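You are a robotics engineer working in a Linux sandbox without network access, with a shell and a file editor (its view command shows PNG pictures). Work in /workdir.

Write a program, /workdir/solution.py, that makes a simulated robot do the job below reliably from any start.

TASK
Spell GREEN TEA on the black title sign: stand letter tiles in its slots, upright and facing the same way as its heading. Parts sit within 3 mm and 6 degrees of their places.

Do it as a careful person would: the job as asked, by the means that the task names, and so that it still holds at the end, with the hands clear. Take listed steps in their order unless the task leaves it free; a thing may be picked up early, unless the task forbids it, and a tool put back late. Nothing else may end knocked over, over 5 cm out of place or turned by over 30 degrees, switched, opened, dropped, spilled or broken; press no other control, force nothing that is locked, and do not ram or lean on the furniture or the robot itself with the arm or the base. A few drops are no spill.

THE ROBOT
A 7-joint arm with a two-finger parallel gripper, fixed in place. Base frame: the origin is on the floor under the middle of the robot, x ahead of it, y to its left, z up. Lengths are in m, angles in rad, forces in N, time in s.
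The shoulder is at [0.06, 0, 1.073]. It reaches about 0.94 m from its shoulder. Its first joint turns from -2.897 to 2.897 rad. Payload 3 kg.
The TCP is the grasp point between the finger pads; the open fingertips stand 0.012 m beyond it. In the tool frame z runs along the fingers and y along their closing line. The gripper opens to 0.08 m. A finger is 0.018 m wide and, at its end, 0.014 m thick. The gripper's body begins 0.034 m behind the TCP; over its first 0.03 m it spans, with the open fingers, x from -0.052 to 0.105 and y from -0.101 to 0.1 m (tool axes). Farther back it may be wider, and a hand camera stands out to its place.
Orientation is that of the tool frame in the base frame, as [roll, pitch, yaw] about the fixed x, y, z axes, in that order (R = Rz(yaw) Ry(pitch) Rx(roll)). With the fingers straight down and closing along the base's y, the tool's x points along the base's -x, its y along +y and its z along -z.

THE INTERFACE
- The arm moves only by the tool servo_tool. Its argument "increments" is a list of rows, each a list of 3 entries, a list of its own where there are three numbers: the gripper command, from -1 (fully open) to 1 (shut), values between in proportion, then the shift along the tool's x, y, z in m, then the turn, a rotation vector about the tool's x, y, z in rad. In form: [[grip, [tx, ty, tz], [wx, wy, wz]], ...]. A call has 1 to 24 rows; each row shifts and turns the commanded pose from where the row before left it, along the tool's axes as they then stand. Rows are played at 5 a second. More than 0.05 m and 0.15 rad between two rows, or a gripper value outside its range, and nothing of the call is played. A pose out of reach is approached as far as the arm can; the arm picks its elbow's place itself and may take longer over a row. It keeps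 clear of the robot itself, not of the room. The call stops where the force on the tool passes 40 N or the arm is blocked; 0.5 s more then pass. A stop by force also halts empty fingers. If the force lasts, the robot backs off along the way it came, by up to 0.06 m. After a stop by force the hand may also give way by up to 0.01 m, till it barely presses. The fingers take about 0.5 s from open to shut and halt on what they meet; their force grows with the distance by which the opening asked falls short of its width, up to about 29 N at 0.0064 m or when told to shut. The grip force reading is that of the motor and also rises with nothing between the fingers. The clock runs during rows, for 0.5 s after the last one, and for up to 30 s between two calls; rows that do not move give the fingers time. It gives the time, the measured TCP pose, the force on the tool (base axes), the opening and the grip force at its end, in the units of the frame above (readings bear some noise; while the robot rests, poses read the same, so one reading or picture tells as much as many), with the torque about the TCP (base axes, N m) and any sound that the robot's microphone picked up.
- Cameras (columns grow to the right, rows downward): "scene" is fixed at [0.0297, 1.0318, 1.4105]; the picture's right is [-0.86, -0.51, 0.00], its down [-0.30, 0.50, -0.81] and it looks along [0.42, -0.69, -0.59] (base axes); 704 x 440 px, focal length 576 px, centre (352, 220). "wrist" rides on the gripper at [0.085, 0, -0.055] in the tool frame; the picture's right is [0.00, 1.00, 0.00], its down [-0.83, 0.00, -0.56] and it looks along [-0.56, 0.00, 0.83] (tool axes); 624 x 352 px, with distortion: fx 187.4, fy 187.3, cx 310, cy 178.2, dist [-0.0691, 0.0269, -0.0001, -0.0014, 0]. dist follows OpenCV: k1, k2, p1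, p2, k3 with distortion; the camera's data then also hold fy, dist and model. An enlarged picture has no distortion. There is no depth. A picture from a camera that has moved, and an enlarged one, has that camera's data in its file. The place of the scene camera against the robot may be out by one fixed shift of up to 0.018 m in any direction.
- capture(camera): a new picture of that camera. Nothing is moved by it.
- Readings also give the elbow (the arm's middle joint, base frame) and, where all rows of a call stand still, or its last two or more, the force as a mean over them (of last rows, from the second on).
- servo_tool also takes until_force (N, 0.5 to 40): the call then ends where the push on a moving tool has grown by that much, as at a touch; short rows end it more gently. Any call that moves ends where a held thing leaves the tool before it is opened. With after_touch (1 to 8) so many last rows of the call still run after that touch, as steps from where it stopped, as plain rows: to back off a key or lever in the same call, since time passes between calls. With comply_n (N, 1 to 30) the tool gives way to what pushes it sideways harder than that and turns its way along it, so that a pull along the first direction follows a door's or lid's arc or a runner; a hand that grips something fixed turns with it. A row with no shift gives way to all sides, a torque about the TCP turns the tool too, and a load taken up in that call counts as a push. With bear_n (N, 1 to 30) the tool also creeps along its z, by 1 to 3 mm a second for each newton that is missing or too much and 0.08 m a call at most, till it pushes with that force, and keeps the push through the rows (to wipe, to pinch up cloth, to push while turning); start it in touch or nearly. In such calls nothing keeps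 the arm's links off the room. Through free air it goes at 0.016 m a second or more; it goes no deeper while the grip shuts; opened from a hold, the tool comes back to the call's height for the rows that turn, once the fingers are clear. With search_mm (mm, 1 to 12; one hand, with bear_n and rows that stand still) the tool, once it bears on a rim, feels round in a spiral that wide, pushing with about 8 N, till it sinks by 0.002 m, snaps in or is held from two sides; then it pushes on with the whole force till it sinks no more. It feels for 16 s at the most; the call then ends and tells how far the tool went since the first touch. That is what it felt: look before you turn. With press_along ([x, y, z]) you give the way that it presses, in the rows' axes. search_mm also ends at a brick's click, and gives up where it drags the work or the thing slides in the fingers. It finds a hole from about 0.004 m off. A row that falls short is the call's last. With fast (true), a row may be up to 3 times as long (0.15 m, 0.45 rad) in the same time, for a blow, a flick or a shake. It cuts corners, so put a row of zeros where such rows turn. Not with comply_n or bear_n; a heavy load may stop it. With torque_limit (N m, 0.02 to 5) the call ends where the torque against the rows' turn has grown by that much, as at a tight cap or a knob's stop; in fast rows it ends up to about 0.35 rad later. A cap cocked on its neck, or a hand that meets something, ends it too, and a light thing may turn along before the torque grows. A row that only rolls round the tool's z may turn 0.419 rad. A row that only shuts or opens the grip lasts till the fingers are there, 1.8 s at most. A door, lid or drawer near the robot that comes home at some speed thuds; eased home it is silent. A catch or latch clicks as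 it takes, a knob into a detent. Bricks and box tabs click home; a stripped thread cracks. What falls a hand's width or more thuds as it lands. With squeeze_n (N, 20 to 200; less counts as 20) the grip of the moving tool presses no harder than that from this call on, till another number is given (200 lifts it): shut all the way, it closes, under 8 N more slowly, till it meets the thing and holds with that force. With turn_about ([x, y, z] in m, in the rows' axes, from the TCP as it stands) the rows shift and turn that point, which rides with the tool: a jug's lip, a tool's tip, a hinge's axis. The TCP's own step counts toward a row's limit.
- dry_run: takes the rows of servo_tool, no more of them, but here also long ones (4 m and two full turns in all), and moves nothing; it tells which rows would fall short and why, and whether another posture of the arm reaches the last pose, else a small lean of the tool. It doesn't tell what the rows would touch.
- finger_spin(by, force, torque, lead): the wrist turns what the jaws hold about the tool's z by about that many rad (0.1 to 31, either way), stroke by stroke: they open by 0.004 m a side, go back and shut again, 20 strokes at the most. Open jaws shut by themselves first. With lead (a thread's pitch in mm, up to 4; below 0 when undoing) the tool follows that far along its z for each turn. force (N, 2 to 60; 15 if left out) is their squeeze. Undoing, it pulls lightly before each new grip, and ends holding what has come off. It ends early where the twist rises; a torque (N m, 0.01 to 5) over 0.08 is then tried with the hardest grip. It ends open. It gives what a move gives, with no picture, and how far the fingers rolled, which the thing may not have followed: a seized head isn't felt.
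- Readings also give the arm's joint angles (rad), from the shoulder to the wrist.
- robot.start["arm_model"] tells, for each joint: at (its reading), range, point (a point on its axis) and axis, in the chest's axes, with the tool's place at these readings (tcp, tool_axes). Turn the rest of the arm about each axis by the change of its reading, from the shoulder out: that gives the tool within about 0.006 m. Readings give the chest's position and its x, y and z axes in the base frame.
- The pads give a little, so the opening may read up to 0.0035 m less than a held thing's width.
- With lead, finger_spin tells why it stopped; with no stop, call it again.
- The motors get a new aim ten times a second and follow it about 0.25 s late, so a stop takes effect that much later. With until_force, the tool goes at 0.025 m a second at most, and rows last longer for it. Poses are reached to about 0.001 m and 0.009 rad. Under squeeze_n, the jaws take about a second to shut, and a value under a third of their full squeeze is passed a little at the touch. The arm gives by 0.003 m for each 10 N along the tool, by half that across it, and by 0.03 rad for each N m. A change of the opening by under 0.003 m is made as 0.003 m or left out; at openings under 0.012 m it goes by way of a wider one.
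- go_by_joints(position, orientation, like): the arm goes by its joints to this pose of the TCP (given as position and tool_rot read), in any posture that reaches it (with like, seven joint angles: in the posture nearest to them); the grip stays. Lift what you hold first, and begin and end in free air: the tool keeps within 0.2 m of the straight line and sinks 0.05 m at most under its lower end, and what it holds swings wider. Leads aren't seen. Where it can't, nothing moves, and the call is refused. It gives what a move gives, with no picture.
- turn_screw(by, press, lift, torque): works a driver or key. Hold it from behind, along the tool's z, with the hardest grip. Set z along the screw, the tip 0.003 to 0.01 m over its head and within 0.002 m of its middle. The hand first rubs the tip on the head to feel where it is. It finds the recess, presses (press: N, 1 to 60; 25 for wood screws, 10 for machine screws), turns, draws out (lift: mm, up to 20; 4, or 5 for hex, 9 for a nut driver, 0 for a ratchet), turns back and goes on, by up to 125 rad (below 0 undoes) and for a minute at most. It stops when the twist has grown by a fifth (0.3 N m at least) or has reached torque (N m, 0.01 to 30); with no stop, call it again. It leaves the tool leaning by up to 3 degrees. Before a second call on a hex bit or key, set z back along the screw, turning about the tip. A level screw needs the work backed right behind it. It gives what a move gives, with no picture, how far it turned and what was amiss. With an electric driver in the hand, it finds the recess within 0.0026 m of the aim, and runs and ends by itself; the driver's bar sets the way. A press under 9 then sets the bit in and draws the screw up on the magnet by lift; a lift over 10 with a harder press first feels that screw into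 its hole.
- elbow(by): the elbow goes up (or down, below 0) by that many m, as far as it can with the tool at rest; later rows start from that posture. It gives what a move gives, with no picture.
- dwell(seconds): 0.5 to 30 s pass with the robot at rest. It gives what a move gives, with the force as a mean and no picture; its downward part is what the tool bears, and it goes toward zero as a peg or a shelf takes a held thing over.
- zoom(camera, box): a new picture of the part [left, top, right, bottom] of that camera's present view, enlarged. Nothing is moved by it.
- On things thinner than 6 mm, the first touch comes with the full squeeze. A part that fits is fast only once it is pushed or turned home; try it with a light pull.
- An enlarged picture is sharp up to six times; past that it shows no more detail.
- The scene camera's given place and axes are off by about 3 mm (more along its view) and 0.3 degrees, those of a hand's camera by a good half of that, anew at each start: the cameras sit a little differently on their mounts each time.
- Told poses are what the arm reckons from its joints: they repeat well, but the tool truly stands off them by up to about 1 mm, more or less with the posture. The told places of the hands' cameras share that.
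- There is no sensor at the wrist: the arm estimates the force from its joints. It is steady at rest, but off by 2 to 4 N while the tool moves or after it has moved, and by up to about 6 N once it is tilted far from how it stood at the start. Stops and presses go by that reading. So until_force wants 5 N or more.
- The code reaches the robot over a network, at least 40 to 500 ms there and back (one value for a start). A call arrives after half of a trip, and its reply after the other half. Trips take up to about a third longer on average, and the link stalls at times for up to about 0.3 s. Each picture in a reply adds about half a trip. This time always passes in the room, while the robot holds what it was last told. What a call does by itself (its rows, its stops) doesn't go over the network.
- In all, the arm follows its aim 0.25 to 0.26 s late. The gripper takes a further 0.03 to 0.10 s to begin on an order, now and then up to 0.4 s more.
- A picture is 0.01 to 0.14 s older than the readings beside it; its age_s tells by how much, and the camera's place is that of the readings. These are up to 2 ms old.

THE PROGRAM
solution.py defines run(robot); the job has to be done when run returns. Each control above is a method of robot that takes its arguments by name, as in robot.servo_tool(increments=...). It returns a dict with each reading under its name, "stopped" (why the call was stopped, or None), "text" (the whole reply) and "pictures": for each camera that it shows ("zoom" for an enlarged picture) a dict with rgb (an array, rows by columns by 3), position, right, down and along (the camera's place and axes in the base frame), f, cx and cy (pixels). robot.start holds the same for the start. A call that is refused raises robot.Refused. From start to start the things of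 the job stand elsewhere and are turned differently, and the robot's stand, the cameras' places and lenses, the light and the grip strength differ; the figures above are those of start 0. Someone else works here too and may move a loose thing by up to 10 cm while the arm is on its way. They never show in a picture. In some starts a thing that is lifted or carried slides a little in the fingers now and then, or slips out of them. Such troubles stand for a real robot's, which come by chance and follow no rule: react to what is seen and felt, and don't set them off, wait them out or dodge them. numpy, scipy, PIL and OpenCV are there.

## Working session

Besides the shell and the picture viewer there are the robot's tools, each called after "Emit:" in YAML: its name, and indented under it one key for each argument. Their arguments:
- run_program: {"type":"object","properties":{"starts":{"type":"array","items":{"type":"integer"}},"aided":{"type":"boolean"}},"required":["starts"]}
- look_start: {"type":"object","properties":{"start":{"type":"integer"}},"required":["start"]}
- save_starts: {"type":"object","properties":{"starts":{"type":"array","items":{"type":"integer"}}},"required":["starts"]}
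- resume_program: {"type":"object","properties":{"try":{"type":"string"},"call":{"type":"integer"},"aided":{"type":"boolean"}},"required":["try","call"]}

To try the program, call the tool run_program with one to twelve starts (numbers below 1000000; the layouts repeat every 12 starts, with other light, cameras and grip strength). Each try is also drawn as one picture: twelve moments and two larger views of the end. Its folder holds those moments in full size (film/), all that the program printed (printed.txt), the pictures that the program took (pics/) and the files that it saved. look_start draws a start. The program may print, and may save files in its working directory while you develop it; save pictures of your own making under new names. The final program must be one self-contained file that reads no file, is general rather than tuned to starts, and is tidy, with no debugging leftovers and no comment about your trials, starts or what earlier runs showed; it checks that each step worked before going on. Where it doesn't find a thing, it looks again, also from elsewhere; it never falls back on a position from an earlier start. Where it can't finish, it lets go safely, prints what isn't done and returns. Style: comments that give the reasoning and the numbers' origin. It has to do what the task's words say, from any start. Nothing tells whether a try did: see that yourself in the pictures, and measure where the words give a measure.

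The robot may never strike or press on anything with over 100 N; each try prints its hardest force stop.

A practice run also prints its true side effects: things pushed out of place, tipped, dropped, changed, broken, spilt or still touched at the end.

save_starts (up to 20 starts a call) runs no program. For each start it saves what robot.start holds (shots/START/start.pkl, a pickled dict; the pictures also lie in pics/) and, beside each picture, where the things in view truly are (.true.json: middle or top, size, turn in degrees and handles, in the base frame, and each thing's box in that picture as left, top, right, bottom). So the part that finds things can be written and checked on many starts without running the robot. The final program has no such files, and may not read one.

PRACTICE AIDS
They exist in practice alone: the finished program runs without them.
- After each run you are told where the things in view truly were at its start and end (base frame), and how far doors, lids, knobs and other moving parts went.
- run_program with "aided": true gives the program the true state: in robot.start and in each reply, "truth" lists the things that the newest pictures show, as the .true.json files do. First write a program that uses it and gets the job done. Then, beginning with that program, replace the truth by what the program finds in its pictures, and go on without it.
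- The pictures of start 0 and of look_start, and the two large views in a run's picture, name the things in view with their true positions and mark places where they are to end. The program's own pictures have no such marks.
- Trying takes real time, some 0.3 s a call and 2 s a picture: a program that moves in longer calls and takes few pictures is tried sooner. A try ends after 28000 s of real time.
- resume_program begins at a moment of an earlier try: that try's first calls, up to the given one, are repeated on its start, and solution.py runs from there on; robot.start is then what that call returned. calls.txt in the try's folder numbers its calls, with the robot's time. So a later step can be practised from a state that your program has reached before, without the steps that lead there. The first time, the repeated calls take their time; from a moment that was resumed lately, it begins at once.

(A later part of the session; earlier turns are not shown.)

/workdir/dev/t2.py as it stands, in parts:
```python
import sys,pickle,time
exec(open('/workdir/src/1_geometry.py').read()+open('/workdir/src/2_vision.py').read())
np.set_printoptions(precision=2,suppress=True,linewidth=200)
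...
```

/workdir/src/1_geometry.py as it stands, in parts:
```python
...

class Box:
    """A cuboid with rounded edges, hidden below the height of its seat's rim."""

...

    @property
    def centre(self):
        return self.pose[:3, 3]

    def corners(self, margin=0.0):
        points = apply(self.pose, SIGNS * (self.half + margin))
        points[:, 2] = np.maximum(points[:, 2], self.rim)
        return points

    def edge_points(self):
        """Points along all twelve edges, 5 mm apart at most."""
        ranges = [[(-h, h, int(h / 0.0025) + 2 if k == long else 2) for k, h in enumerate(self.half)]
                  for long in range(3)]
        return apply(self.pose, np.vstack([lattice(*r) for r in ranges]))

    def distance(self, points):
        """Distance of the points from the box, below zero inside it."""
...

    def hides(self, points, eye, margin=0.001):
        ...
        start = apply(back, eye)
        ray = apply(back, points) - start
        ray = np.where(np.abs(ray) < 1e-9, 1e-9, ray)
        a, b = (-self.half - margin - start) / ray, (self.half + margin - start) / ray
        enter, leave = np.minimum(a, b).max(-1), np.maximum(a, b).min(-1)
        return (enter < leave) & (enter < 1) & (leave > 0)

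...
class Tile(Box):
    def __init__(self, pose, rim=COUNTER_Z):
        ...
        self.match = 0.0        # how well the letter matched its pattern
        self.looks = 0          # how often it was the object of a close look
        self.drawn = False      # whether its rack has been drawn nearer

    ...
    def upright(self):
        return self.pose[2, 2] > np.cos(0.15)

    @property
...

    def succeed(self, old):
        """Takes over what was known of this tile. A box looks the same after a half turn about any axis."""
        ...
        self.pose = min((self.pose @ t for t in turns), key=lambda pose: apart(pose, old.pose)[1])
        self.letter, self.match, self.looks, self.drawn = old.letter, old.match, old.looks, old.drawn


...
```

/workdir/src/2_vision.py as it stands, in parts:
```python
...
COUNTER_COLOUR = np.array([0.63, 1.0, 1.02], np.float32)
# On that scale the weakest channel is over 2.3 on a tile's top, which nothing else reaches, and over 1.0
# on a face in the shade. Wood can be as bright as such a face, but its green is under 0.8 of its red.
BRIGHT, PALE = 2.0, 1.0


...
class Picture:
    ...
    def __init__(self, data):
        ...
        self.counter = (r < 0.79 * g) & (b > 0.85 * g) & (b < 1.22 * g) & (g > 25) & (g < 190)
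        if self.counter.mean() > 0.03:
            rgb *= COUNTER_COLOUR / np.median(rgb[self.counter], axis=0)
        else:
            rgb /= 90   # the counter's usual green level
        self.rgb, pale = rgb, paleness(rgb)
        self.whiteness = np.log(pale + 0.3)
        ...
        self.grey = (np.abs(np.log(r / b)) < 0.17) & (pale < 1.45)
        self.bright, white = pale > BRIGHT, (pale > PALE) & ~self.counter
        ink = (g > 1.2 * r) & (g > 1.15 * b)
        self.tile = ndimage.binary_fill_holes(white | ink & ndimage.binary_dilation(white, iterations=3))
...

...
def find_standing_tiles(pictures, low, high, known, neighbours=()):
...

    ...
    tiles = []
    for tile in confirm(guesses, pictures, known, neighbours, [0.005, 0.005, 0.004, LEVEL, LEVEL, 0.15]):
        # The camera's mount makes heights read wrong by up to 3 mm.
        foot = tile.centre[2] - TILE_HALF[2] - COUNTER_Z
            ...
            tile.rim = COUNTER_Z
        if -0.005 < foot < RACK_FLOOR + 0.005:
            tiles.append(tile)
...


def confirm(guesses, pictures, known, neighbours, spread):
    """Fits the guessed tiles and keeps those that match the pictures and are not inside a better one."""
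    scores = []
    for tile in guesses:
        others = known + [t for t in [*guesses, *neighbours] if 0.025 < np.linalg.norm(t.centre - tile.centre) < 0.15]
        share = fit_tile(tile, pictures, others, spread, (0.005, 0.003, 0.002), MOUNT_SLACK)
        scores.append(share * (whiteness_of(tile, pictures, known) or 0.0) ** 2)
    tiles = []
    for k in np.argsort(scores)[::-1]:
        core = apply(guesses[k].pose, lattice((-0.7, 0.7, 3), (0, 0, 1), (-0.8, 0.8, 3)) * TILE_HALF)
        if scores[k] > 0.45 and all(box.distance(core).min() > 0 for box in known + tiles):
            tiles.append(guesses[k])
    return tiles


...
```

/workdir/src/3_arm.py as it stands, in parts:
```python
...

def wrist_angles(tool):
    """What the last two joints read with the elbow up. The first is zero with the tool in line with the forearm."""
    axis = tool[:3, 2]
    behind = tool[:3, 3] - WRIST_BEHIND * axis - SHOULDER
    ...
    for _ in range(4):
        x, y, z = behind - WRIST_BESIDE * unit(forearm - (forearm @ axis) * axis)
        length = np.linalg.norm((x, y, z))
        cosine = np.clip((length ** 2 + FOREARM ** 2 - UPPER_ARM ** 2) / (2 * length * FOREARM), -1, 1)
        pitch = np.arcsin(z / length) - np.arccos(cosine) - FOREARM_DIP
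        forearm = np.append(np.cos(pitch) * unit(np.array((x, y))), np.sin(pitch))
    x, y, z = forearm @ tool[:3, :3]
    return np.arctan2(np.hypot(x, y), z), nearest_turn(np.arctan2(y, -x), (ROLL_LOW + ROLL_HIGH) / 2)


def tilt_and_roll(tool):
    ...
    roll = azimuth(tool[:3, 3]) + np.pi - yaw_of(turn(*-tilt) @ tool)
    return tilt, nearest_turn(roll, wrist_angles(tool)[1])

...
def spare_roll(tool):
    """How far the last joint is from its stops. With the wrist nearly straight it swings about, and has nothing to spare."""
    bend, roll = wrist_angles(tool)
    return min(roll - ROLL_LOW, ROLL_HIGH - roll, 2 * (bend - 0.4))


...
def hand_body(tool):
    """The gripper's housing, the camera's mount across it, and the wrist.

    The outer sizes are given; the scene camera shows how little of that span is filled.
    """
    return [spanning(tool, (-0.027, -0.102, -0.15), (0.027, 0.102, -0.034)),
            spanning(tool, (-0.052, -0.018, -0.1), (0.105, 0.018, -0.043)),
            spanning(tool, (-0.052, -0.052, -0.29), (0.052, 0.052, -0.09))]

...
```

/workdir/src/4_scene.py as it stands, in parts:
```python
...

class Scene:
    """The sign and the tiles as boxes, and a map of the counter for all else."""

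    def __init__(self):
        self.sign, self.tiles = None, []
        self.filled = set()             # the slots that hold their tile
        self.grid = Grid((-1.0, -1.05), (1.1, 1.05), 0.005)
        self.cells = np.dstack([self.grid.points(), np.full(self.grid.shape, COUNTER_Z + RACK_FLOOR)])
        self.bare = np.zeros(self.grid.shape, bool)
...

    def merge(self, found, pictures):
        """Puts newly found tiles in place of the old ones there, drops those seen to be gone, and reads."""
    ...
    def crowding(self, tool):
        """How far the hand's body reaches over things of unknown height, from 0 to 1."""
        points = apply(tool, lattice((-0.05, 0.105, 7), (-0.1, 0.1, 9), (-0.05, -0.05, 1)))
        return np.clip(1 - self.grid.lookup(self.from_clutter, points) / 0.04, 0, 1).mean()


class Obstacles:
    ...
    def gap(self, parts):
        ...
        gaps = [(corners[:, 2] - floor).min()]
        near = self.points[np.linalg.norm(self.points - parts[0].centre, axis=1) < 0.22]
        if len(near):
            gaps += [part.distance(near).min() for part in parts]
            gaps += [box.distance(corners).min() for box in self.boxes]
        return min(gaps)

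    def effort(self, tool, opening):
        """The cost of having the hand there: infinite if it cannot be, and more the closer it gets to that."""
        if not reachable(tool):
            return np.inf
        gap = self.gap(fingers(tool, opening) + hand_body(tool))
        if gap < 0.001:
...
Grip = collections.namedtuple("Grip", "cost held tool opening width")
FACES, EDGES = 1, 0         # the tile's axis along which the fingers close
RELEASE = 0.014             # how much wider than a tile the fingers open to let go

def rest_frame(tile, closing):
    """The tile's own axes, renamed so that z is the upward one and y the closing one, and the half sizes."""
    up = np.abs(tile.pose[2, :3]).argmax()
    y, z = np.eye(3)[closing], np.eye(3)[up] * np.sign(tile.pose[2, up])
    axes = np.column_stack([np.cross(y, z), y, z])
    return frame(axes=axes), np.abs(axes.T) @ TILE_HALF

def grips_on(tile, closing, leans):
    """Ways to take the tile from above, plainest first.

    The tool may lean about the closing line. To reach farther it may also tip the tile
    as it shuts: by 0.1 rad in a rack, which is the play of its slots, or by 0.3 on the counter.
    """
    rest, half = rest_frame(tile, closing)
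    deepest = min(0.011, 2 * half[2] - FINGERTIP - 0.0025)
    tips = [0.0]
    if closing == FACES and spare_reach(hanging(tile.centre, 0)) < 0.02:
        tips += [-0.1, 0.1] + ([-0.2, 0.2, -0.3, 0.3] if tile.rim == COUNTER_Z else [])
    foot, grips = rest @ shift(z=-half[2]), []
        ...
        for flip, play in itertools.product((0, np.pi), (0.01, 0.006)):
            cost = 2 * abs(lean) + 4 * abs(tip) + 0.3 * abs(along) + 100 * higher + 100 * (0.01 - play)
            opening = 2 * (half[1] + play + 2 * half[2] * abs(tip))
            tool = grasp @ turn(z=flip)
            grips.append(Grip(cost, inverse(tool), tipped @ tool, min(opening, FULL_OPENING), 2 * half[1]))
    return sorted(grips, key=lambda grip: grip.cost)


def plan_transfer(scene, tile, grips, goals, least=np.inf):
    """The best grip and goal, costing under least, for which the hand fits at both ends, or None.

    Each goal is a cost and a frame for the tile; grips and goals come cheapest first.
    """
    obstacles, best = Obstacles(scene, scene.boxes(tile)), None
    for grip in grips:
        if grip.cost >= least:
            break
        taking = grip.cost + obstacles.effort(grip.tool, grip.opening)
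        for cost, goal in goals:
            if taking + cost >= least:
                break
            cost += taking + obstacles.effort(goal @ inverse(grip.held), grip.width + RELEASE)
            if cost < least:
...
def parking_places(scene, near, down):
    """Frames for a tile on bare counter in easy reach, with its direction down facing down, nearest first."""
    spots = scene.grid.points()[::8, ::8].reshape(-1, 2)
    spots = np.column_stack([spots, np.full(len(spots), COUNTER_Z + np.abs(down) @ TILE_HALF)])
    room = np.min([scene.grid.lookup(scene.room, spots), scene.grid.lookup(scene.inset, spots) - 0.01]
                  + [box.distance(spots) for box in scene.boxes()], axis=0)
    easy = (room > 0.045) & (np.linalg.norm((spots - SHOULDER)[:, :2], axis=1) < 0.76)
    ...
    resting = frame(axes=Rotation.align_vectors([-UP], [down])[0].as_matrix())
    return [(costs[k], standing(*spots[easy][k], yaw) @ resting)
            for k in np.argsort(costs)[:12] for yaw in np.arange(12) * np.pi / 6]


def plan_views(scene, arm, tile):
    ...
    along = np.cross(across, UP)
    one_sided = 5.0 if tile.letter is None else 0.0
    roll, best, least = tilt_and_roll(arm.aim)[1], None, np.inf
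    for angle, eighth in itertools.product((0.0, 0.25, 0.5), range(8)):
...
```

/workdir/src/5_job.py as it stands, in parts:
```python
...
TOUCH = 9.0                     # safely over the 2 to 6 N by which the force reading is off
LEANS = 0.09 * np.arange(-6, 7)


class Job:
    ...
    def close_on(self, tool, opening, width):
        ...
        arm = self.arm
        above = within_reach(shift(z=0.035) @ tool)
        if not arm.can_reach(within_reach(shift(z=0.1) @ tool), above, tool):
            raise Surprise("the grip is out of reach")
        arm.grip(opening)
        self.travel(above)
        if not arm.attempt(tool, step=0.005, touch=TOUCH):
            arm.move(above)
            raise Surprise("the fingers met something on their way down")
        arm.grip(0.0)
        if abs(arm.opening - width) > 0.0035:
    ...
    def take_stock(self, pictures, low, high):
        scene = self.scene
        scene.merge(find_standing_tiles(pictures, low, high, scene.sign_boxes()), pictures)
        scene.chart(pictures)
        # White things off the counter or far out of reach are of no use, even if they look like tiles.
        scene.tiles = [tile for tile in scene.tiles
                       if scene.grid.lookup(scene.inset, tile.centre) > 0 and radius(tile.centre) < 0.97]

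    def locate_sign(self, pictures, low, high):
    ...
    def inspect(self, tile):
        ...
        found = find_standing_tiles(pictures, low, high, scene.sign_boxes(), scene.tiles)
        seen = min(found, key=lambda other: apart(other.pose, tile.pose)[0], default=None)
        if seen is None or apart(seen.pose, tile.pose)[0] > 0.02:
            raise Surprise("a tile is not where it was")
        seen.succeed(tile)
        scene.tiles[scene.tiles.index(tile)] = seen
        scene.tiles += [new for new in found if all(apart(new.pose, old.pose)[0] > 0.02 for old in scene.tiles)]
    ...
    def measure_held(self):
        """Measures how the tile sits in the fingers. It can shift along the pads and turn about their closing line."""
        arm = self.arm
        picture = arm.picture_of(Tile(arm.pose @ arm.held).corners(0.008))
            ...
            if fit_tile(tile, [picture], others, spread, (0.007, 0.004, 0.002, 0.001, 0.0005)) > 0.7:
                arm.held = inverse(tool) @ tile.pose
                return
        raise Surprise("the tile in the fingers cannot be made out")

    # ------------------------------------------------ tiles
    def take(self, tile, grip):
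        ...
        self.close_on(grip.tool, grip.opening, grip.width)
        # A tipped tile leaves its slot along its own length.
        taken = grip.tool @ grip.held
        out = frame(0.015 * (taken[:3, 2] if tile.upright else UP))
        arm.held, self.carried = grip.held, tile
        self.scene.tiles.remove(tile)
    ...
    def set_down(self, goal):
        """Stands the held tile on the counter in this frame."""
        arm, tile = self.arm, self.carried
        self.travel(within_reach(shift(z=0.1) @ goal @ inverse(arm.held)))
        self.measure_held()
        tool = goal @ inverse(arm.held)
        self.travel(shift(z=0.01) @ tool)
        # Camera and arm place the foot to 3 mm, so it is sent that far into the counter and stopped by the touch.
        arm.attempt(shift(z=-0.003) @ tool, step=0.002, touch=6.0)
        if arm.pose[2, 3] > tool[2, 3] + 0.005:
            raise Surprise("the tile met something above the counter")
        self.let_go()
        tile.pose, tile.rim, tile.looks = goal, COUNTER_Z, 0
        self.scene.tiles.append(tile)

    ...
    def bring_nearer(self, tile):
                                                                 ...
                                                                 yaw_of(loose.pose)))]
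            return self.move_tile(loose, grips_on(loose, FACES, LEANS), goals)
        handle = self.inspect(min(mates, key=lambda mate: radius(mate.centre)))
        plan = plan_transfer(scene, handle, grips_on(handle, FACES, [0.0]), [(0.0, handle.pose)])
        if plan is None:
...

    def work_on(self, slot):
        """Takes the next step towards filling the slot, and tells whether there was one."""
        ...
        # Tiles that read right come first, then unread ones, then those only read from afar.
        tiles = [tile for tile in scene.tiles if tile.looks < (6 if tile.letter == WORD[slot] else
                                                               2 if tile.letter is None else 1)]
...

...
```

```bash
cd /workdir && python - <<'EOF'
p='src/2_vision.py'; s=open(p).read()
s=s.replace('''# On that scale the weakest channel is over 2.3 on a tile's top, which nothing else reaches, and over 1.0
# on a face in the shade. Wood can be as bright as such a face, but its green is under 0.8 of its red.
BRIGHT, PALE = 2.0, 1.0
''','''# On that scale the weakest channel is over 2.3 on a tile's top, unless the picture clips below that, and over
# 1.0 on a face in the shade. Wood can be as bright as such a face, but its green is under 0.8 of its red.
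BRIGHT, PALE = 1.9, 1.0
''')
s=s.replace('''        if self.counter.mean() > 0.03:
            rgb *= COUNTER_COLOUR / np.median(rgb[self.counter], axis=0)
        else:
            rgb /= 90   # the counter's usual green level
''','''        # Where too little of the counter shows, its usual green level of 90 stands in.
        gain = COUNTER_COLOUR / (np.median(rgb[self.counter], axis=0) if self.counter.mean() > 0.03 else
                                 90 * COUNTER_COLOUR)
        rgb *= gain
''')
s=s.replace('''        self.bright, white = pale > BRIGHT, (pale > PALE) & ~self.counter
''','''        self.bright, white = pale > min(BRIGHT, 215 * gain.min()), (pale > PALE) & ~self.counter
''')
s=s.replace('''def confirm(guesses''','''def unexplained(picture, known):
    """The pixels that are open to view and do not show one of the known tiles."""
    mask = picture.open.copy()
    for tile in known:
        if isinstance(tile, Tile):
            mask &= ~picture.silhouette(tile.corners(0.002))
    return mask


def stray_spots(pictures, low, high, known):
    """Middles of places, a fair part of a tile in size, that look pale from all sides and are no known tile."""
    grid, heights = Grid(low, high, 0.004), COUNTER_Z + np.arange(0.004, 0.09, 0.006)
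    strays = [picture.tile & unexplained(picture, known) for picture in pictures]
    solid = np.array([(agreement(pictures, "tile", grid, [z]) > 0.7)
                      & (sum(picture.plan(stray, grid, z) for picture, stray in zip(pictures, strays)) > 1.5)
                      for z in heights])
    parts, count = ndimage.label(ndimage.binary_opening(solid, np.ones((1, 2, 2))))
    cells = [np.argwhere(parts == k) for k in range(1, count + 1)]
    # A whole tile fills 300 of these cells.
    return [np.append(grid.low + grid.step * c.mean(0)[:0:-1], heights[c[:, 0]].mean()) for c in cells if len(c) > 40]


def find_fallen_tiles(pictures, spots, known):
    """Tiles about these spots, however they lie or lean."""
    guesses = [guess for spot in spots for guess in likely_poses(pictures, spot, known)]
    tiles = confirm([Tile(pose) for pose in guesses], pictures, known, (), [0.005] * 3 + [0.15] * 3)
    for tile in tiles:
        tile.settle()
    return tiles


def likely_poses(pictures, spot, known):
    """Frames for a tile about this spot whose silhouettes cover most stray pale pixels and fewest others."""
    views = []
    for picture in sorted(pictures, key=lambda p: np.linalg.norm(p.eye - spot)):
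        points = spot + lattice((-0.045, 0.045, 23), (-0.045, 0.045, 23)) @ picture.camera[:3, :2].T
        telling = picture.sample(unexplained(picture, known), points) > 0.5
        for box in known:
            telling &= ~box.hides(points, picture.eye)
        if picture.shows(spot[None])[0] and len(views) < 5:
            views.append((picture.eye, points[telling], 2 * picture.sample(picture.tile, points[telling]) - 1))
    # All ways to lie, 0.35 rad apart; then ever closer variations of the best, drawn the same each time.
    turns = Rotation.from_euler("yxz", lattice((0, 2.8, 9), (0, np.pi / 2, 5), (0, 5.9, 18)))
    middles, chance = np.tile(spot, (len(turns), 1)), np.random.default_rng(0)
    for width in (1.0, 0.7, 0.5, 0.3, 0.0):
        axes, scores = turns.as_matrix(), np.zeros(len(turns))
        middles[:, 2] = np.maximum(middles[:, 2], COUNTER_Z - 0.002 + np.abs(axes[:, 2]) @ TILE_HALF)
        for eye, points, values in views:
            enter, leave = crossing(TILE_HALF, (eye - middles)[:, None] @ axes, (points - eye) @ axes)
            scores += (enter < leave) @ values
        best = np.tile(np.argsort(-scores)[:12], 30)
        noise = width * chance.normal(size=(len(best), 6)) * (np.arange(len(best)) >= 12)[:, None]
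        middles, turns = middles[best] + 0.005 * noise[:, :3], turns[best] * Rotation.from_rotvec(0.2 * noise[:, 3:])
    return [frame(middles[k], turns[k].as_matrix()) for k in range(3)]


def confirm(guesses''')
open(p,'w').write(s)
p='src/1_geometry.py'; s=open(p).read()
s=s.replace('''class Box:
''','''def crossing(half, start, ray):
    """How far along the rays a box about the origin is entered and left; a ray that misses it leaves first."""
    ray = np.where(np.abs(ray) < 1e-9, 1e-9, ray)
    a, b = (-half - start) / ray, (half - start) / ray
    return np.minimum(a, b).max(-1), np.maximum(a, b).min(-1)


class Box:
''')
s=s.replace('''        ray = apply(back, points) - start
        ray = np.where(np.abs(ray) < 1e-9, 1e-9, ray)
        a, b = (-self.half - margin - start) / ray, (self.half + margin - start) / ray
        enter, leave = np.minimum(a, b).max(-1), np.maximum(a, b).min(-1)
''','''        enter, leave = crossing(self.half + margin, start, apply(back, points) - start)
''')
s=s.replace('''    def succeed(self, old):''','''    @property
    def down(self):
        """The tile's own direction, along one of its axes, that points down most."""
        k = np.abs(self.pose[2, :3]).argmax()
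        return -np.sign(self.pose[2, k]) * np.eye(3)[k]

    def settle(self):
        """Sets a tile that lies about level onto the counter or the top below it, which the camera tells only to 3 mm."""
        down, height = self.pose[:3, :3] @ self.down, np.abs(self.down) @ TILE_HALF
        if down[2] < -np.cos(0.12):
            for level in COUNTER_Z + np.array([0.0, RACK_TOP, 2 * SIGN_HALF[2]]):
                if abs(self.centre[2] - height - level) < 0.005:
                    levelled = turn(*np.cross(down, -UP)) @ frame(axes=self.pose[:3, :3])
                    self.pose = shift(*self.centre[:2], level + height) @ levelled

    def succeed(self, old):''')
open(p,'w').write(s)
EOF
cat > dev/t10.py <<'EOF'
# fallen-tile finder on all surveys of the given runs
exec(open('/workdir/dev/looks.py').read().split('RUNS=')[0])
_fit=fit
def fit(*a,**k):
    r=_fit(*a,**k); a[0].share=r; return r
def surveys(r):
    S=[];cur=None
    for l in open(r.dir+'/trace.txt').read().split('\n'):
        if '> survey' in l: cur=[];S.append(cur)
        elif '> locate_sign' in l: cur=None
        m=re.search(r'#(\d+) zoom',l)
        if m and cur is not None: cur.append(int(m.group(1)))
    return [s for s in S if len(s)>3]
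ims=[]
for name in sys.argv[2:]:
    r=Run(name)
    for ns in surveys(r)[eval(sys.argv[1])]:
        P=[r.pic(n) for n in ns]; old,_=r.state(ns[0])
        eyes=np.array([p.eye[:2] for p in P]); low,high=eyes.min(0)-0.45,eyes.max(0)+0.45
        sc=Scene(); sc.filled=old.filled; sc.sign=find_sign(P,low,high,sc.empty)
        f=find_standing_tiles(P,low,high,sc.sign_boxes()); sc.merge(f,P); sc.chart(P)
        t=time.time()
        spots=[s for s in stray_spots(P,low,high,sc.boxes()) if sc.grid.lookup(sc.inset,s)>0 and radius(s)<0.97]
        t1=time.time(); g=find_fallen_tiles(P,spots,sc.boxes())
        for x in g: read(x,P,sc.boxes())
        print(name,ns[0],len(f)+len(sc.filled),''.join(x.letter or '?' for x in f),'spots',len(spots),'%.1f %.1f'%(t1-t,time.time()-t1),[(x.letter,x.centre.round(3).tolist(),x.pose[2,:3],round(x.share,2),round(float(whiteness_of(x,P,sc.boxes())),2)) for x in g])
        for x in g:
            for p in sorted(P,key=lambda p:np.linalg.norm(p.eye-x.centre))[:3]:
                u,v=p.project(x.centre).astype(int); im=cv2.copyMakeBorder(show(p,[x]),200,200,200,200,0)
                ims.append(im[v+200-45:v+245,u+200-80:u+280])
if ims: save([i for i in ims if i.shape==(90,160,3)][:24],6,scale=0.5)
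EOF
python dev/t10.py 'slice(0,3)' 011_start7 011_start8 011_start9 011_start10 011_start11 010_start0 010_start3
```

```text
011_start7 2 12 ?ETML??SE?KN spots 2 0.4 1.1 []
011_start7 60 10 ?ERMST?LEN spots 6 0.6 3.0 [(None, [0.631, 0.533, 0.813], array([ 0.03,  1.  , -0.  ]), np.float64(0.94), 1.0), ('K', [0.673, 0.184, 0.845], array([-0.,  0.,  1.]), np.float64(0.93), 1.0), (None, [0.267, 0.479, 0.853], array([-0.15,  0.95, -0.27]), np.float64(0.45), 1.0)]
011_start7 145 11 ET?LESMKN? spots 3 0.6 1.5 [(None, [0.63, 0.532, 0.814], array([-0.02,  1.  , -0.01]), np.float64(0.97), 1.0)]
011_start8 2 12 ENARLSMTKELG spots 1 0.5 0.5 []
011_start8 144 11 ENASMETKL spots 2 0.8 1.0 [('E', [0.338, 0.587, 0.843], array([ 0.41, -0.28,  0.87]), np.float64(0.99), 1.0)]
011_start9 2 12 AMEKSFFFLRNG spots 1 0.4 0.6 []
011_start9 41 12 SETAKNFERLMG spots 2 0.7 1.4 [(None, [0.328, 0.923, 0.904], array([-0.84,  0.19, -0.51]), np.float64(0.65), 0.96)]
011_start9 120 12 MEKAFGNSTLR spots 1 0.5 0.7 []
011_start10 3 12 SENELKTMRAE? spots 3 0.5 1.8 [(None, [0.434, 0.737, 0.904], array([-0.79,  0.05, -0.62]), np.float64(0.67), 0.95)]
011_start10 211 12 LASETNKM spots 6 0.9 3.7 [(None, [0.432, 0.736, 0.905], array([-0.76, -0.04, -0.65]), np.float64(0.71), 0.94), (None, [0.364, 0.861, 0.883], array([-0.02,  0.94,  0.35]), np.float64(0.72), 0.91), (None, [0.781, 0.664, 0.808], array([-0.63,  0.78,  0.07]), np.float64(0.74), 0.84)]
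011_start10 290 12 LAMSKE spots 2 0.6 0.9 [('E', [0.793, 0.16, 0.838], array([-0.01,  0.  ,  1.  ]), np.float64(0.89), 1.0)]
011_start11 2 12 FRSNKTE?AGM? spots 4 0.4 2.1 [(None, [0.391, 0.779, 0.906], array([-0.78,  0.12, -0.61]), np.float64(0.63), 0.98)]
011_start11 223 12 ASKLF? spots 7 0.7 4.2 [(None, [0.394, 0.778, 0.906], array([-0.82,  0.05, -0.57]), np.float64(0.7), 0.94), (None, [0.319, 0.905, 0.888], array([-0.54,  0.74,  0.41]), np.float64(0.66), 0.93), (None, [0.592, 0.778, 0.82], array([-0.05,  0.8 ,  0.6 ]), np.float64(0.74), 0.83), (None, [0.735, 0.703, 0.817], array([-0.53,  0.79,  0.31]), np.float64(0.72), 0.83)]
010_start0 2 12 LEM?RTEE?KNS spots 1 0.5 0.7 []
010_start3 2 12 ?GKNLEMRAESE spots 0 0.5 0.0 []
```

View /workdir/dev/m.png

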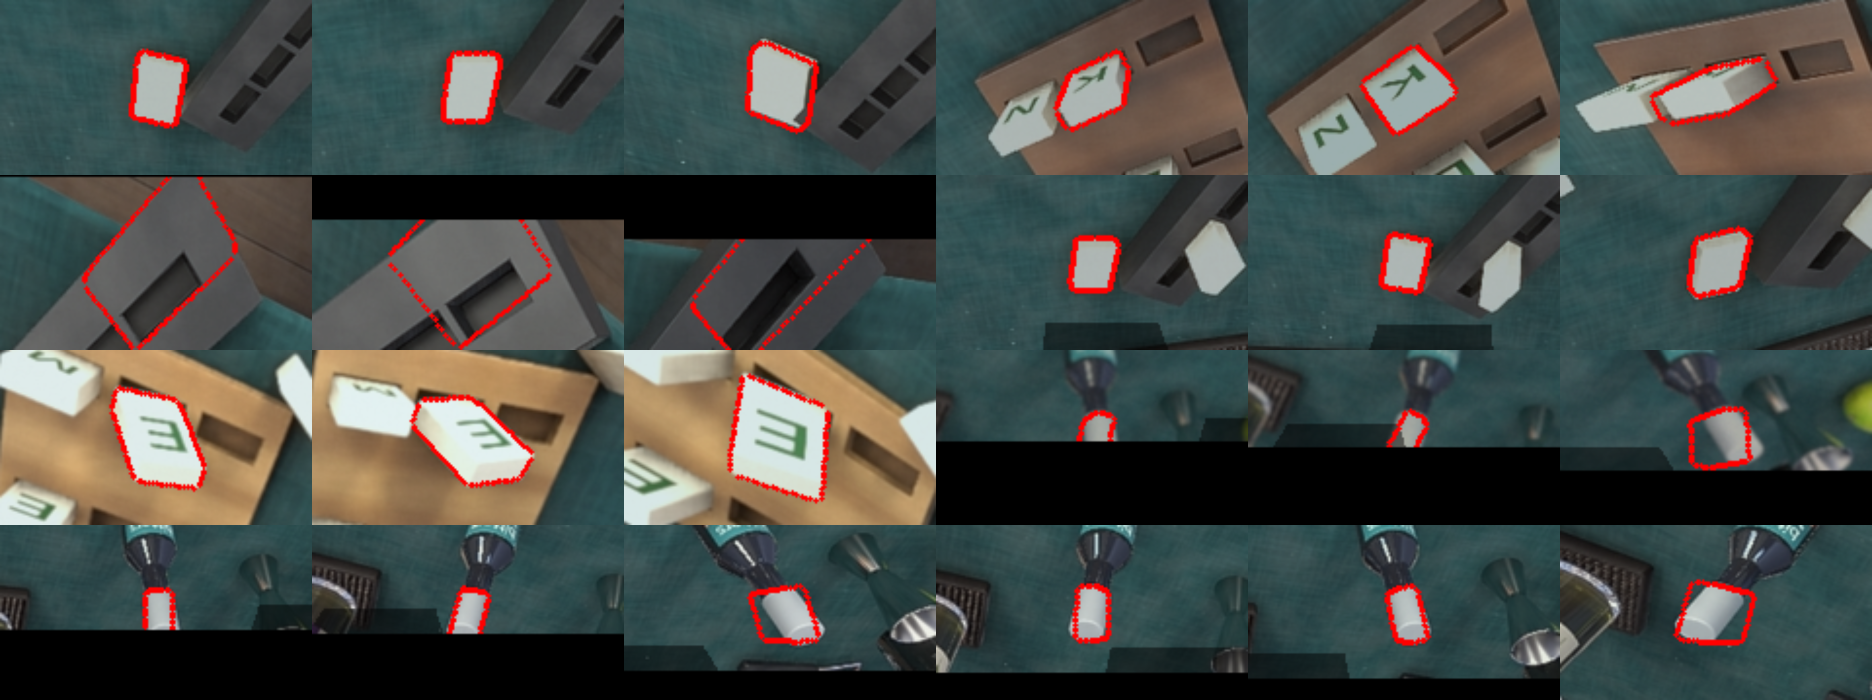

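```bash
cd /workdir && cat > dev/u.py <<'EOF'
sys_argv=None
exec(open('/workdir/dev/t10.py').read().split('ims=[]')[0])
_confirm=confirm
def confirm(guesses,pictures,known,*a):
    g0=[g.pose for g in guesses]; r=_confirm(guesses,pictures,known,*a)
    for p,g in zip(g0,guesses):
        if np.linalg.norm(p[:2,3]-at)<0.03: print('  guess',(1000*p[:3,3]).round(),np.degrees(yaw_of(p)).round(),'->',(1000*g.centre).round(),np.degrees(yaw_of(g.pose)).round(),round(g.share,2),whiteness_of(g,pictures,known),g in r)
    return r
for name,k,at in (('011_start7',1,(0.673,0.184)),('011_start10',2,(0.793,0.16))):
    r=Run(name); ns=surveys(r)[k]; P=[r.pic(n) for n in ns]; old,_=r.state(ns[0])
    eyes=np.array([p.eye[:2] for p in P]); low,high=eyes.min(0)-0.45,eyes.max(0)+0.45
    print(name); f=find_standing_tiles(P,low,high,old.sign_boxes())
    print([(1000*t.centre).round().tolist() for t in f])
EOF
python dev/u.py
```

```text
011_start7
  guess [675. 184. 829.] 127.0 -> [674. 185. 835.] 139.0 0.84 1.0 False
  guess [673. 184. 836.] 135.0 -> [674. 185. 842.] 138.0 0.95 1.0 True
[[717.0, 299.0, 834.0], [241.0, 620.0, 839.0], [154.0, 647.0, 833.0], [259.0, 576.0, 839.0], [294.0, 693.0, 838.0], [223.0, 664.0, 838.0], [593.0, 322.0, 837.0], [727.0, 237.0, 839.0], [330.0, 606.0, 837.0], [706.0, 151.0, 838.0]]
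011_start10
  guess [803. 167. 829.] 127.0 -> [801. 166. 833.] 124.0 0.98 1.0 False
  guess [797. 165. 836.] 120.0 -> [800. 165. 834.] 123.0 0.99 1.0 True
[[820.0, 122.0, 833.0], [730.0, 119.0, 832.0], [361.0, 480.0, 833.0], [348.0, 600.0, 833.0], [757.0, 80.0, 832.0], [800.0, 165.0, 834.0]]
```

```bash
cd /workdir && python - <<'EOF'
def edit(p,pairs):
    s=open(p).read()
    for a,b in pairs:
        assert s.count(a)==1,(p,s.count(a),a[:70])
        s=s.replace(a,b)
    open(p,'w').write(s)

edit('src/1_geometry.py',[
('''        self.looks = 0          # how often it was the object of a close look
''','''        self.score = 0.0        # how well the box matched the pictures
        self.looks = 0          # how often it was looked at closely since it was last set down
        self.moves = 0          # how often it was set down
'''),
('''        return self.pose[2, 2] > np.cos(0.15)
''','''        """Till it is read, either end may be its top."""
        return (self.pose[2, 2] if self.letter else abs(self.pose[2, 2])) > np.cos(0.15)
'''),
('''        """Sets a tile that lies about level onto the counter or the top below it, which the camera tells only to 3 mm."""
''','''        """Sets a tile that lies about level onto what is under it: the camera tells its height only to 3 mm."""
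'''),
('''        if down[2] < -np.cos(0.12):
''','''        if down[2] < -np.cos(0.12) and not self.down[2]:
'''),
('''        self.letter, self.match, self.looks, self.drawn = old.letter, old.match, old.looks, old.drawn
''','''        self.letter, self.match = old.letter, old.match
        self.looks, self.moves, self.drawn = old.looks, old.moves, old.drawn
'''),
])

edit('src/2_vision.py',[
('''[0.005, 0.005, 0.004, LEVEL, LEVEL, 0.15]):
        # The camera's mount makes heights read wrong by up to 3 mm.''','''[0.005, 0.005, 0.004, LEVEL, LEVEL, 0.15], 0.45):
        # The camera's mount makes heights read wrong by 3 mm from close by, and by twice that from afar.'''),
('''        if -0.005 < foot < RACK_FLOOR + 0.005:''','''        if -0.007 < foot < RACK_TOP + 0.005:'''),
('''    tiles = confirm([Tile(pose) for pose in guesses], pictures, known, (), [0.005] * 3 + [0.15] * 3)
    for tile in tiles:
        tile.settle()
    return tiles
''','''    # A box that may turn freely matches a white cap or label by up to 0.7; a real tile reaches 0.9.
    tiles = confirm([Tile(pose) for pose in guesses], pictures, known, (), [0.005] * 3 + [0.15] * 3, 0.75)
    for tile in tiles:
        tile.settle()
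    # It must rest on something, and the sign is the highest thing to fall onto.
    return [tile for tile in tiles if tile.corners()[:, 2].min() < COUNTER_Z + 2 * SIGN_HALF[2] + 0.008]
'''),
('''def confirm(guesses, pictures, known, neighbours, spread):
    """Fits the guessed tiles and keeps those that match the pictures and are not inside a better one."""
    scores = []
    for tile in guesses:''','''def confirm(guesses, pictures, known, neighbours, spread, least):
    """Fits the guessed tiles and keeps those that match the pictures and are not inside a better one."""
    for tile in guesses:'''),
('''        scores.append(share * (whiteness_of(tile, pictures, known) or 0.0) ** 2)
    tiles = []
    for k in np.argsort(scores)[::-1]:
        core = apply(guesses[k].pose, lattice((-0.7, 0.7, 3), (0, 0, 1), (-0.8, 0.8, 3)) * TILE_HALF)
        if scores[k] > 0.45 and all(box.distance(core).min() > 0 for box in known + tiles):
            tiles.append(guesses[k])
''','''        tile.score = share * (whiteness_of(tile, pictures, known) or 0.0) ** 2
    tiles = []
    for tile in sorted(guesses, key=lambda guess: -guess.score):
        core = apply(tile.pose, lattice((-0.6, 0.6, 3), (0, 0, 1), (-0.7, 0.7, 3)) * TILE_HALF)
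        # A tile may reach into the sign, through a slot, but not into another tile.
        if tile.score > least and all(box.distance(core if isinstance(box, Tile) else tile.centre).min() > 0.002
                                      for box in known + tiles):
            tiles.append(tile)
'''),
])

edit('src/3_arm.py',[
('''def wrist_angles(tool):
    """What the last two joints read with the elbow up. The first is zero with the tool in line with the forearm."""
''','''def wrist_of(tool):
    """The wrist's middle with the elbow up, and its three joints' angles: swing, bend and roll."""
'''),
('''        x, y, z = behind - WRIST_BESIDE * unit(forearm - (forearm @ axis) * axis)
        length = np.linalg.norm((x, y, z))
''','''        middle = behind - WRIST_BESIDE * unit(forearm - (forearm @ axis) * axis)
        length, ahead = np.linalg.norm(middle), unit(middle * (1, 1, 0))
'''),
('''        pitch = np.arcsin(z / length) - np.arccos(cosine) - FOREARM_DIP
        forearm = np.append(np.cos(pitch) * unit(np.array((x, y))), np.sin(pitch))
    x, y, z = forearm @ tool[:3, :3]
    return np.arctan2(np.hypot(x, y), z), nearest_turn(np.arctan2(y, -x), (ROLL_LOW + ROLL_HIGH) / 2)
''','''        pitch = np.arcsin(middle[2] / length) - np.arccos(cosine) - FOREARM_DIP
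        forearm = np.cos(pitch) * ahead + np.sin(pitch) * UP
    swing = np.arctan2(axis @ (ahead[1], -ahead[0], 0), axis @ (np.sin(pitch) * ahead - np.cos(pitch) * UP))
    x, y, z = forearm @ tool[:3, :3]
    roll = nearest_turn(np.arctan2(y, -x), (ROLL_LOW + ROLL_HIGH) / 2)
    return SHOULDER + middle, swing, np.arctan2(np.hypot(x, y), z), roll
'''),
('nearest_turn(roll, wrist_angles(tool)[1])','nearest_turn(roll, wrist_of(tool)[3])'),
('''    """How far the last joint is from its stops. With the wrist nearly straight it swings about, and has nothing to spare."""
    bend, roll = wrist_angles(tool)
    return min(roll - ROLL_LOW, ROLL_HIGH - roll, 2 * (bend - 0.4))
''','''    """How far the last joint is from its stops, or the wrist from flipping over, as it does when nearly straight."""
    _, swing, bend, roll = wrist_of(tool)
    return min(roll - ROLL_LOW, ROLL_HIGH - roll, 2 * (bend - 0.4), 2.0 - abs(swing))
'''),
('''    """The gripper's housing, the camera's mount across it, and the wrist.

    The outer sizes are given; the scene camera shows how little of that span is filled.
    """
    return [spanning(tool, (-0.027, -0.102, -0.15), (0.027, 0.102, -0.034)),
            spanning(tool, (-0.052, -0.018, -0.1), (0.105, 0.018, -0.043)),
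            spanning(tool, (-0.052, -0.052, -0.29), (0.052, 0.052, -0.09))]''','''    """The gripper's housing, the camera's mount across it, and the wrist's two parts, with 2 mm to spare.

    The outer sizes are given; the scene camera shows how little of that span is filled.
    """
    return [spanning(tool, (-0.027, -0.103, -0.15), (0.027, 0.103, -0.032)),
            spanning(tool, (-0.054, -0.018, -0.1), (0.107, 0.018, -0.042)),
            spanning(tool, (-0.052, -0.052, -0.29), (0.052, 0.052, -0.09)),
            Box(frame(wrist_of(tool)[0]), np.full(3, 0.065))]'''),
])

edit('src/4_scene.py',[
('''        self.filled = set()             # the slots that hold their tile
''','''        self.filled = set()             # the slots that hold their tile
        self.failed = []                # poses of the tool that the arm did not get to
'''),
('''    def merge(self, found''','''    def on_counter(self, point):
        """White things off the counter or far out of reach are of no use, even if they look like tiles."""
        return self.grid.lookup(self.inset, point) > 0 and radius(point) < 0.97

    def astray(self, tile):
        """Whether the tile has fallen over or onto the sign."""
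        return not tile.upright or self.sign.distance(tile.centre - TILE_HALF[2] * UP) < 0.004

    def merge(self, found'''),
('''        points = apply(tool, lattice((-0.05, 0.105, 7), (-0.1, 0.1, 9), (-0.05, -0.05, 1)))
        return np.clip(1 - self.grid.lookup(self.from_clutter, points) / 0.04, 0, 1).mean()
''','''        return max(np.clip(1 - self.grid.lookup(self.from_clutter, apply(tool, points)) / 0.04, 0, 1).mean()
                   for points in (HAND_POINTS, WRIST_POINTS))
'''),
('''class Scene:
''','''HAND_POINTS = lattice((-0.05, 0.105, 7), (-0.1, 0.1, 9), (-0.05, -0.05, 1))
WRIST_POINTS = lattice((-0.05, 0.05, 3), (-0.05, 0.05, 3), (-0.3, -0.15, 3))


class Scene:
'''),
('''        near = self.points[np.linalg.norm(self.points - parts[0].centre, axis=1) < 0.22]
        if len(near):
            gaps += [part.distance(near).min() for part in parts]
            gaps += [box.distance(corners).min() for box in self.boxes]
''','''        near = self.points[((self.points > corners.min(0) - 0.02) & (self.points < corners.max(0) + 0.02)).all(1)]
        if len(near):
            gaps += [part.distance(near).min() for part in parts]
            gaps += [box.distance(corners).min() for box in self.boxes]
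'''),
('''        if not reachable(tool):
            return np.inf
''','''        if not reachable(tool) or any(np.less(apart(tool, old), (0.006, 0.1)).all() for old in self.scene.failed):
            return np.inf
'''),
('''FACES, EDGES = 1, 0         # the tile's axis along which the fingers close
''','''EDGES, FACES, ENDS = range(3)       # the tile's axis along which the fingers close
'''),
('''RELEASE = 0.014             #''','''RELEASE = 0.014                     #'''),
('''    up = np.abs(tile.pose[2, :3]).argmax()
    y, z = np.eye(3)[closing], np.eye(3)[up] * np.sign(tile.pose[2, up])
''','''    y, z = np.eye(3)[closing], -tile.down
'''),
('''def grips_on(tile, closing, leans):
    """Ways to take the tile from above, plainest first.

    The tool may lean about the closing line. To reach farther it may also tip the tile
    as it shuts: by 0.1 rad in a rack, which is the play of its slots, or by 0.3 on the counter.
    """
''','''def grips_across(tile, closing, leans):
    """Ways to take the tile from above with the fingers closing along this axis of it.

    The tool may lean about the closing line. To reach farther it may also tip the tile as it shuts:
    by 0.1 rad in a rack, which is the play of its slots, or by 0.3 on the counter. A leaning tile
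    may be tipped upright in the same way.
    """
'''),
('''    tips = [0.0]
    if closing == FACES and spare_reach(hanging(tile.centre, 0)) < 0.02:
''','''    tips, slant = [0.0], np.arcsin(tile.pose[2, closing])
    if closing == FACES and abs(slant) > 0.15:
        tips += [-slant / 2, -slant]
    elif closing == FACES and spare_reach(hanging(tile.centre, 0)) < 0.02:
'''),
('''            cost = 2 * abs(lean) + 4 * abs(tip) + 0.3 * abs(along) + 100 * higher + 100 * (0.01 - play)
            opening = 2 * (half[1] + play + 2 * half[2] * abs(tip))
            tool = grasp @ turn(z=flip)
            grips.append(Grip(cost, inverse(tool), tipped @ tool, min(opening, FULL_OPENING), 2 * half[1]))
    return sorted(grips, key=lambda grip: grip.cost)
''','''            tool = grasp @ turn(z=flip)
            tilt = np.arccos(np.clip(-(tipped @ tool)[2, 2], -1, 1))
            cost = 2 * tilt + 3 * abs(tip) + 0.3 * abs(along) + 100 * higher + 100 * (0.01 - play)
            opening = 2 * (half[1] + play + 2 * half[2] * abs(tip))
            grips.append(Grip(cost, inverse(tool), tipped @ tool, min(opening, FULL_OPENING), 2 * half[1]))
    return grips


def grips_on(tile, closings, most_lean):
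    """Ways to take the tile across any of these axes that are about level, plainest first."""
    leans = 0.09 * np.arange(-int(most_lean / 0.09), int(most_lean / 0.09) + 1)
    grips = [grip for closing in closings if not tile.down[closing] for grip in grips_across(tile, closing, leans)]
    return sorted(grips, key=lambda grip: grip.cost)
'''),
('''    Each goal is a cost and a frame for the tile; grips and goals come cheapest first.
    """
    obstacles, best = Obstacles(scene, scene.boxes(tile)), None
    for grip in grips:
        if grip.cost >= least:
            break
        taking = grip.cost + obstacles.effort(grip.tool, grip.opening)
''','''    Each goal is a cost and a frame for the tile, all of them the same way up and equally high.
    Grips and goals come cheapest first.
    """
    before, after, best = Obstacles(scene, scene.boxes()), Obstacles(scene, scene.boxes(tile)), None
    for grip in grips if goals else []:
        if grip.cost >= least:
            break
        if Obstacles(scene, []).floor_gap(goals[0][1] @ inverse(grip.held), grip.width) < 0.001:
            continue
        taking = grip.cost + before.effort(grip.tool, grip.opening)
'''),
('''            cost += taking + obstacles.effort(goal''','''            cost += taking + after.effort(goal'''),
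('''    """Frames for a tile on bare counter in easy reach, with its direction down facing down, nearest first."""
    spots = scene.grid.points()[::8, ::8].reshape(-1, 2)''','''    """Frames for a tile on bare counter in easy reach, with its direction down facing down, nearest first.

    It is easiest to take again with its face, or if it lies its top, towards the robot.
    """
    spots = scene.grid.points()[::10, ::10].reshape(-1, 2)'''),
('''    return [(costs[k], standing(*spots[easy][k], yaw) @ resting)
            for k in np.argsort(costs)[:12] for yaw in np.arange(12) * np.pi / 6]
''','''    x, y, _ = apply(resting, (0, -1, 0) if down[2] else UP)
    facing = [(costs[k], standing(*spots[easy][k], azimuth(spots[easy][k]) + np.pi - np.arctan2(y, x)))
              for k in np.argsort(costs)[:24]]
    return sorted(((cost + 0.05 * abs(yaw), place @ turn(z=yaw) @ resting)
                   for cost, place in facing for yaw in np.arange(-6, 6) * np.pi / 6), key=lambda goal: goal[0])
'''),
('''    one_sided = 5.0 if tile.letter is None else 0.0
''','''    one_sided = 0.0 if tile.letter and tile.upright else 5.0
'''),
])
s=open('src/4_scene.py').read()
s=s.replace('''        if Obstacles(scene, []).floor_gap(goals[0][1] @ inverse(grip.held), grip.width) < 0.001:
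            continue
''','''        end = goals[0][1] @ inverse(grip.held)
        if min(part.corners()[:, 2].min() for part in fingers(end, grip.width) + hand_body(end)[:2]) < COUNTER_Z:
            continue    # the hand would be in the counter, at any of the goals
''')
open('src/4_scene.py','w').write(s)

edit('src/5_job.py',[
('''LEANS = 0.09 * np.arange(-6, 7)
''','''SOME_LEAN, ANY_LEAN = 0.55, 1.4  # of the tool, to gain reach and room, or to turn a tile over
MOST_MOVES = 6                  # a tile that lies face down in a tight place needs four
'''),
('''        above = within_reach(shift(z=0.035) @ tool)
        if not arm.can_reach(within_reach(shift(z=0.1) @ tool), above, tool):
            raise Surprise("the grip is out of reach")
        arm.grip(opening)
        self.travel(above)
        if not arm.attempt(tool, step=0.005, touch=TOUCH):
            arm.move(above)
            raise Surprise("the fingers met something on their way down")
''','''        # They come down between their own planes, which slant if the thing leans.
        above = within_reach(frame(0.035 * unit(UP - tool[2, 1] * tool[:3, 1])) @ tool)
        if not arm.can_reach(within_reach(shift(z=0.065) @ above), above, tool):
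            self.scene.failed.append(tool)
            raise Surprise("the grip is out of reach")
        arm.grip(opening)
        self.travel(above)
        if not arm.attempt(tool, step=0.005, touch=TOUCH) and apart(arm.pose, tool)[0] > 0.003:
            self.scene.failed.append(tool)
            arm.move(above)
            raise Surprise("the fingers met something on their way down")
'''),
('''        scene.merge(find_standing_tiles(pictures, low, high, scene.sign_boxes()), pictures)
        scene.chart(pictures)
        # White things off the counter or far out of reach are of no use, even if they look like tiles.
        scene.tiles = [tile for tile in scene.tiles
                       if scene.grid.lookup(scene.inset, tile.centre) > 0 and radius(tile.centre) < 0.97]
''','''        standing_tiles = find_standing_tiles(pictures, low, high, scene.sign_boxes())
        scene.merge(standing_tiles, pictures)
        scene.chart(pictures)
        known = scene.sign_boxes() + standing_tiles
        spots = [spot for spot in stray_spots(pictures, low, high, known) if scene.on_counter(spot)]
        fallen = find_fallen_tiles(pictures, spots, known)
        if fallen:
            scene.merge(fallen, pictures)
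            scene.chart(pictures)
        scene.tiles = [tile for tile in scene.tiles if scene.on_counter(tile.centre)]
'''),
('''        seen = min(found, key=lambda other: apart(other.pose, tile.pose)[0], default=None)
        if seen is None or apart(seen.pose, tile.pose)[0] > 0.02:
            raise Surprise("a tile is not where it was")
        seen.succeed(tile)
''','''        there = [other for other in found if apart(other.pose, tile.pose)[0] < 0.02]
        if all(other.score < 0.8 for other in there):
            there += [other for other in find_fallen_tiles(pictures, [tile.centre], scene.boxes(tile))
                      if apart(other.pose, tile.pose)[0] < 0.02 and (not there or scene.astray(other))]
        if not there:
            scene.tiles.remove(tile)
            raise Surprise("a tile is not where it was")
        seen = max(there, key=lambda other: other.score)
        seen.succeed(tile)
'''),
('''        """Measures how the tile sits in the fingers. It can shift along the pads and turn about their closing line."""
''','''        """Measures how the tile sits in the fingers, and tells whether it could be made out.

        It can shift along the pads and turn about their closing line.
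        """
'''),
('''                arm.held = inverse(tool) @ tile.pose
                return
        raise Surprise("the tile in the fingers cannot be made out")
''','''                arm.held = inverse(tool) @ tile.pose
                return True
        return False
'''),
('''        # A tipped tile leaves its slot along its own length.
        taken = grip.tool @ grip.held
        out = frame(0.015 * (taken[:3, 2] if tile.upright else UP))
''','''        # A tipped or leaning tile leaves its slot along its own length.
        taken = grip.tool @ grip.held
        out = frame(0.015 * (-tile.down[2] * taken[:3, 2] if tile.down[2] else UP))
'''),
('''        """Stands the held tile on the counter in this frame."""
        arm, tile = self.arm, self.carried
        self.travel(within_reach(shift(z=0.1) @ goal @ inverse(arm.held)))
        self.measure_held()
''','''        """Puts the held tile on the counter in this frame."""
        arm, tile = self.arm, self.carried
        tool = goal @ inverse(arm.held)
        self.scene.failed.append(tool)      # till it has worked
        self.travel(within_reach(shift(z=0.1) @ tool))
        self.measure_held()
'''),
('''        if arm.pose[2, 3] > tool[2, 3] + 0.005:
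            raise Surprise("the tile met something above the counter")
        self.let_go()
        tile.pose, tile.rim, tile.looks = goal, COUNTER_Z, 0
''','''        if arm.pose[2, 3] > tool[2, 3] + 0.006:
            raise Surprise("the tile met something above the counter")
        self.let_go()
        self.scene.failed.pop()
        tile.pose, tile.rim, tile.looks, tile.moves = goal, COUNTER_Z, 0, tile.moves + 1
'''),
('''            self.measure_held()
            tool = scene.sign.seat(slot) @ inverse(arm.held)
''','''            if not self.measure_held():
                continue
            tool = scene.sign.seat(slot) @ inverse(arm.held)
'''),
('grips_on(loose, FACES, LEANS)','grips_on(loose, [FACES], SOME_LEAN)'),
('grips_on(handle, FACES, [0.0])','grips_on(handle, [FACES], 0.0)'),
('''    def work_on(self, slot):''','''    def stand_up(self, tile):
        """Takes a fallen tile one step towards standing on bare counter, and tells whether there was one.

        The counter leaves the hand room to turn it by a quarter at most, so from its head it goes by way of
        its side. Where there is no room even for that, it is first moved to where there is.
        """
        scene = self.scene
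        if tile.looks == 0:
            self.inspect(tile)
            return True
        ways = [-UP] if tile.letter else sorted([-UP, UP], key=lambda way: -way @ tile.down)
        if tile.letter and tile.down[2] > 0:
            ways = [np.array([-1.0, 0, 0]), np.array([1.0, 0, 0])]
        grips = grips_on(tile, [EDGES, FACES, ENDS], ANY_LEAN)
        return any(self.move_tile(tile, grips, parking_places(scene, tile.centre, way)) for way in ways + [tile.down])

    def work_on(self, slot):'''),
('''        tiles = [tile for tile in scene.tiles if tile.looks < (6 if tile.letter == WORD[slot] else
                                                               2 if tile.letter is None else 1)]
''','''        tiles = [tile for tile in scene.tiles if tile.upright and tile.moves < MOST_MOVES
                 and tile.looks < (6 if tile.letter == WORD[slot] else 2 if tile.letter is None else 1)]
'''),
('''        if tile.letter != WORD[slot]:
            return True
        grips = grips_on(tile, FACES, LEANS)
        plan = plan_transfer(scene, tile, grips, [(0.0, scene.sign.seat(slot))], 2.5)
''','''        if tile.letter != WORD[slot] or not tile.upright:
            return True
        plan = plan_transfer(scene, tile, grips_on(tile, [FACES], SOME_LEAN), [(0.0, scene.sign.seat(slot))], 2.5)
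'''),
('''        grips = sorted(grips + grips_on(tile, EDGES, LEANS), key=lambda grip: grip.cost)
        return self.move_tile(tile, grips, parking_places(scene, tile.centre, -UP))
''','''        return self.move_tile(tile, grips_on(tile, [FACES, EDGES], SOME_LEAN), parking_places(scene, tile.centre, -UP))
'''),
('''        scene = self.scene
        far = far_slots(scene.sign.pose if''','''        scene = self.scene
        if self.arm.held is None:
            for tile in [tile for tile in scene.tiles if scene.astray(tile) and tile.moves < MOST_MOVES]:
                if self.stand_up(tile):
                    return True
        far = far_slots(scene.sign.pose if'''),
])
EOF
./build.sh; sed -i 's/^for _n in .survey look_around inspect take/for _n in '"'"'survey look_around inspect take/' dev/tail.py; time python dev/t8.py
```

```text
1729 solution.py
start24 [34, 36] G 0.8 (array([ 0.72,  0.84, -0.08]), 0.8, None)
88 88 rms [1.61 1.11 1.08 1.25] max [3.17 2.13 2.59 4.4 ] share [0.98 0.99 0.99 0.99 0.99 1.   1.   1.  ] white [0.9  0.96 0.96 0.97 0.98 1.   1.   1.  ]
real	0m19.245s
user	0m18.774s
sys	0m0.428s
```

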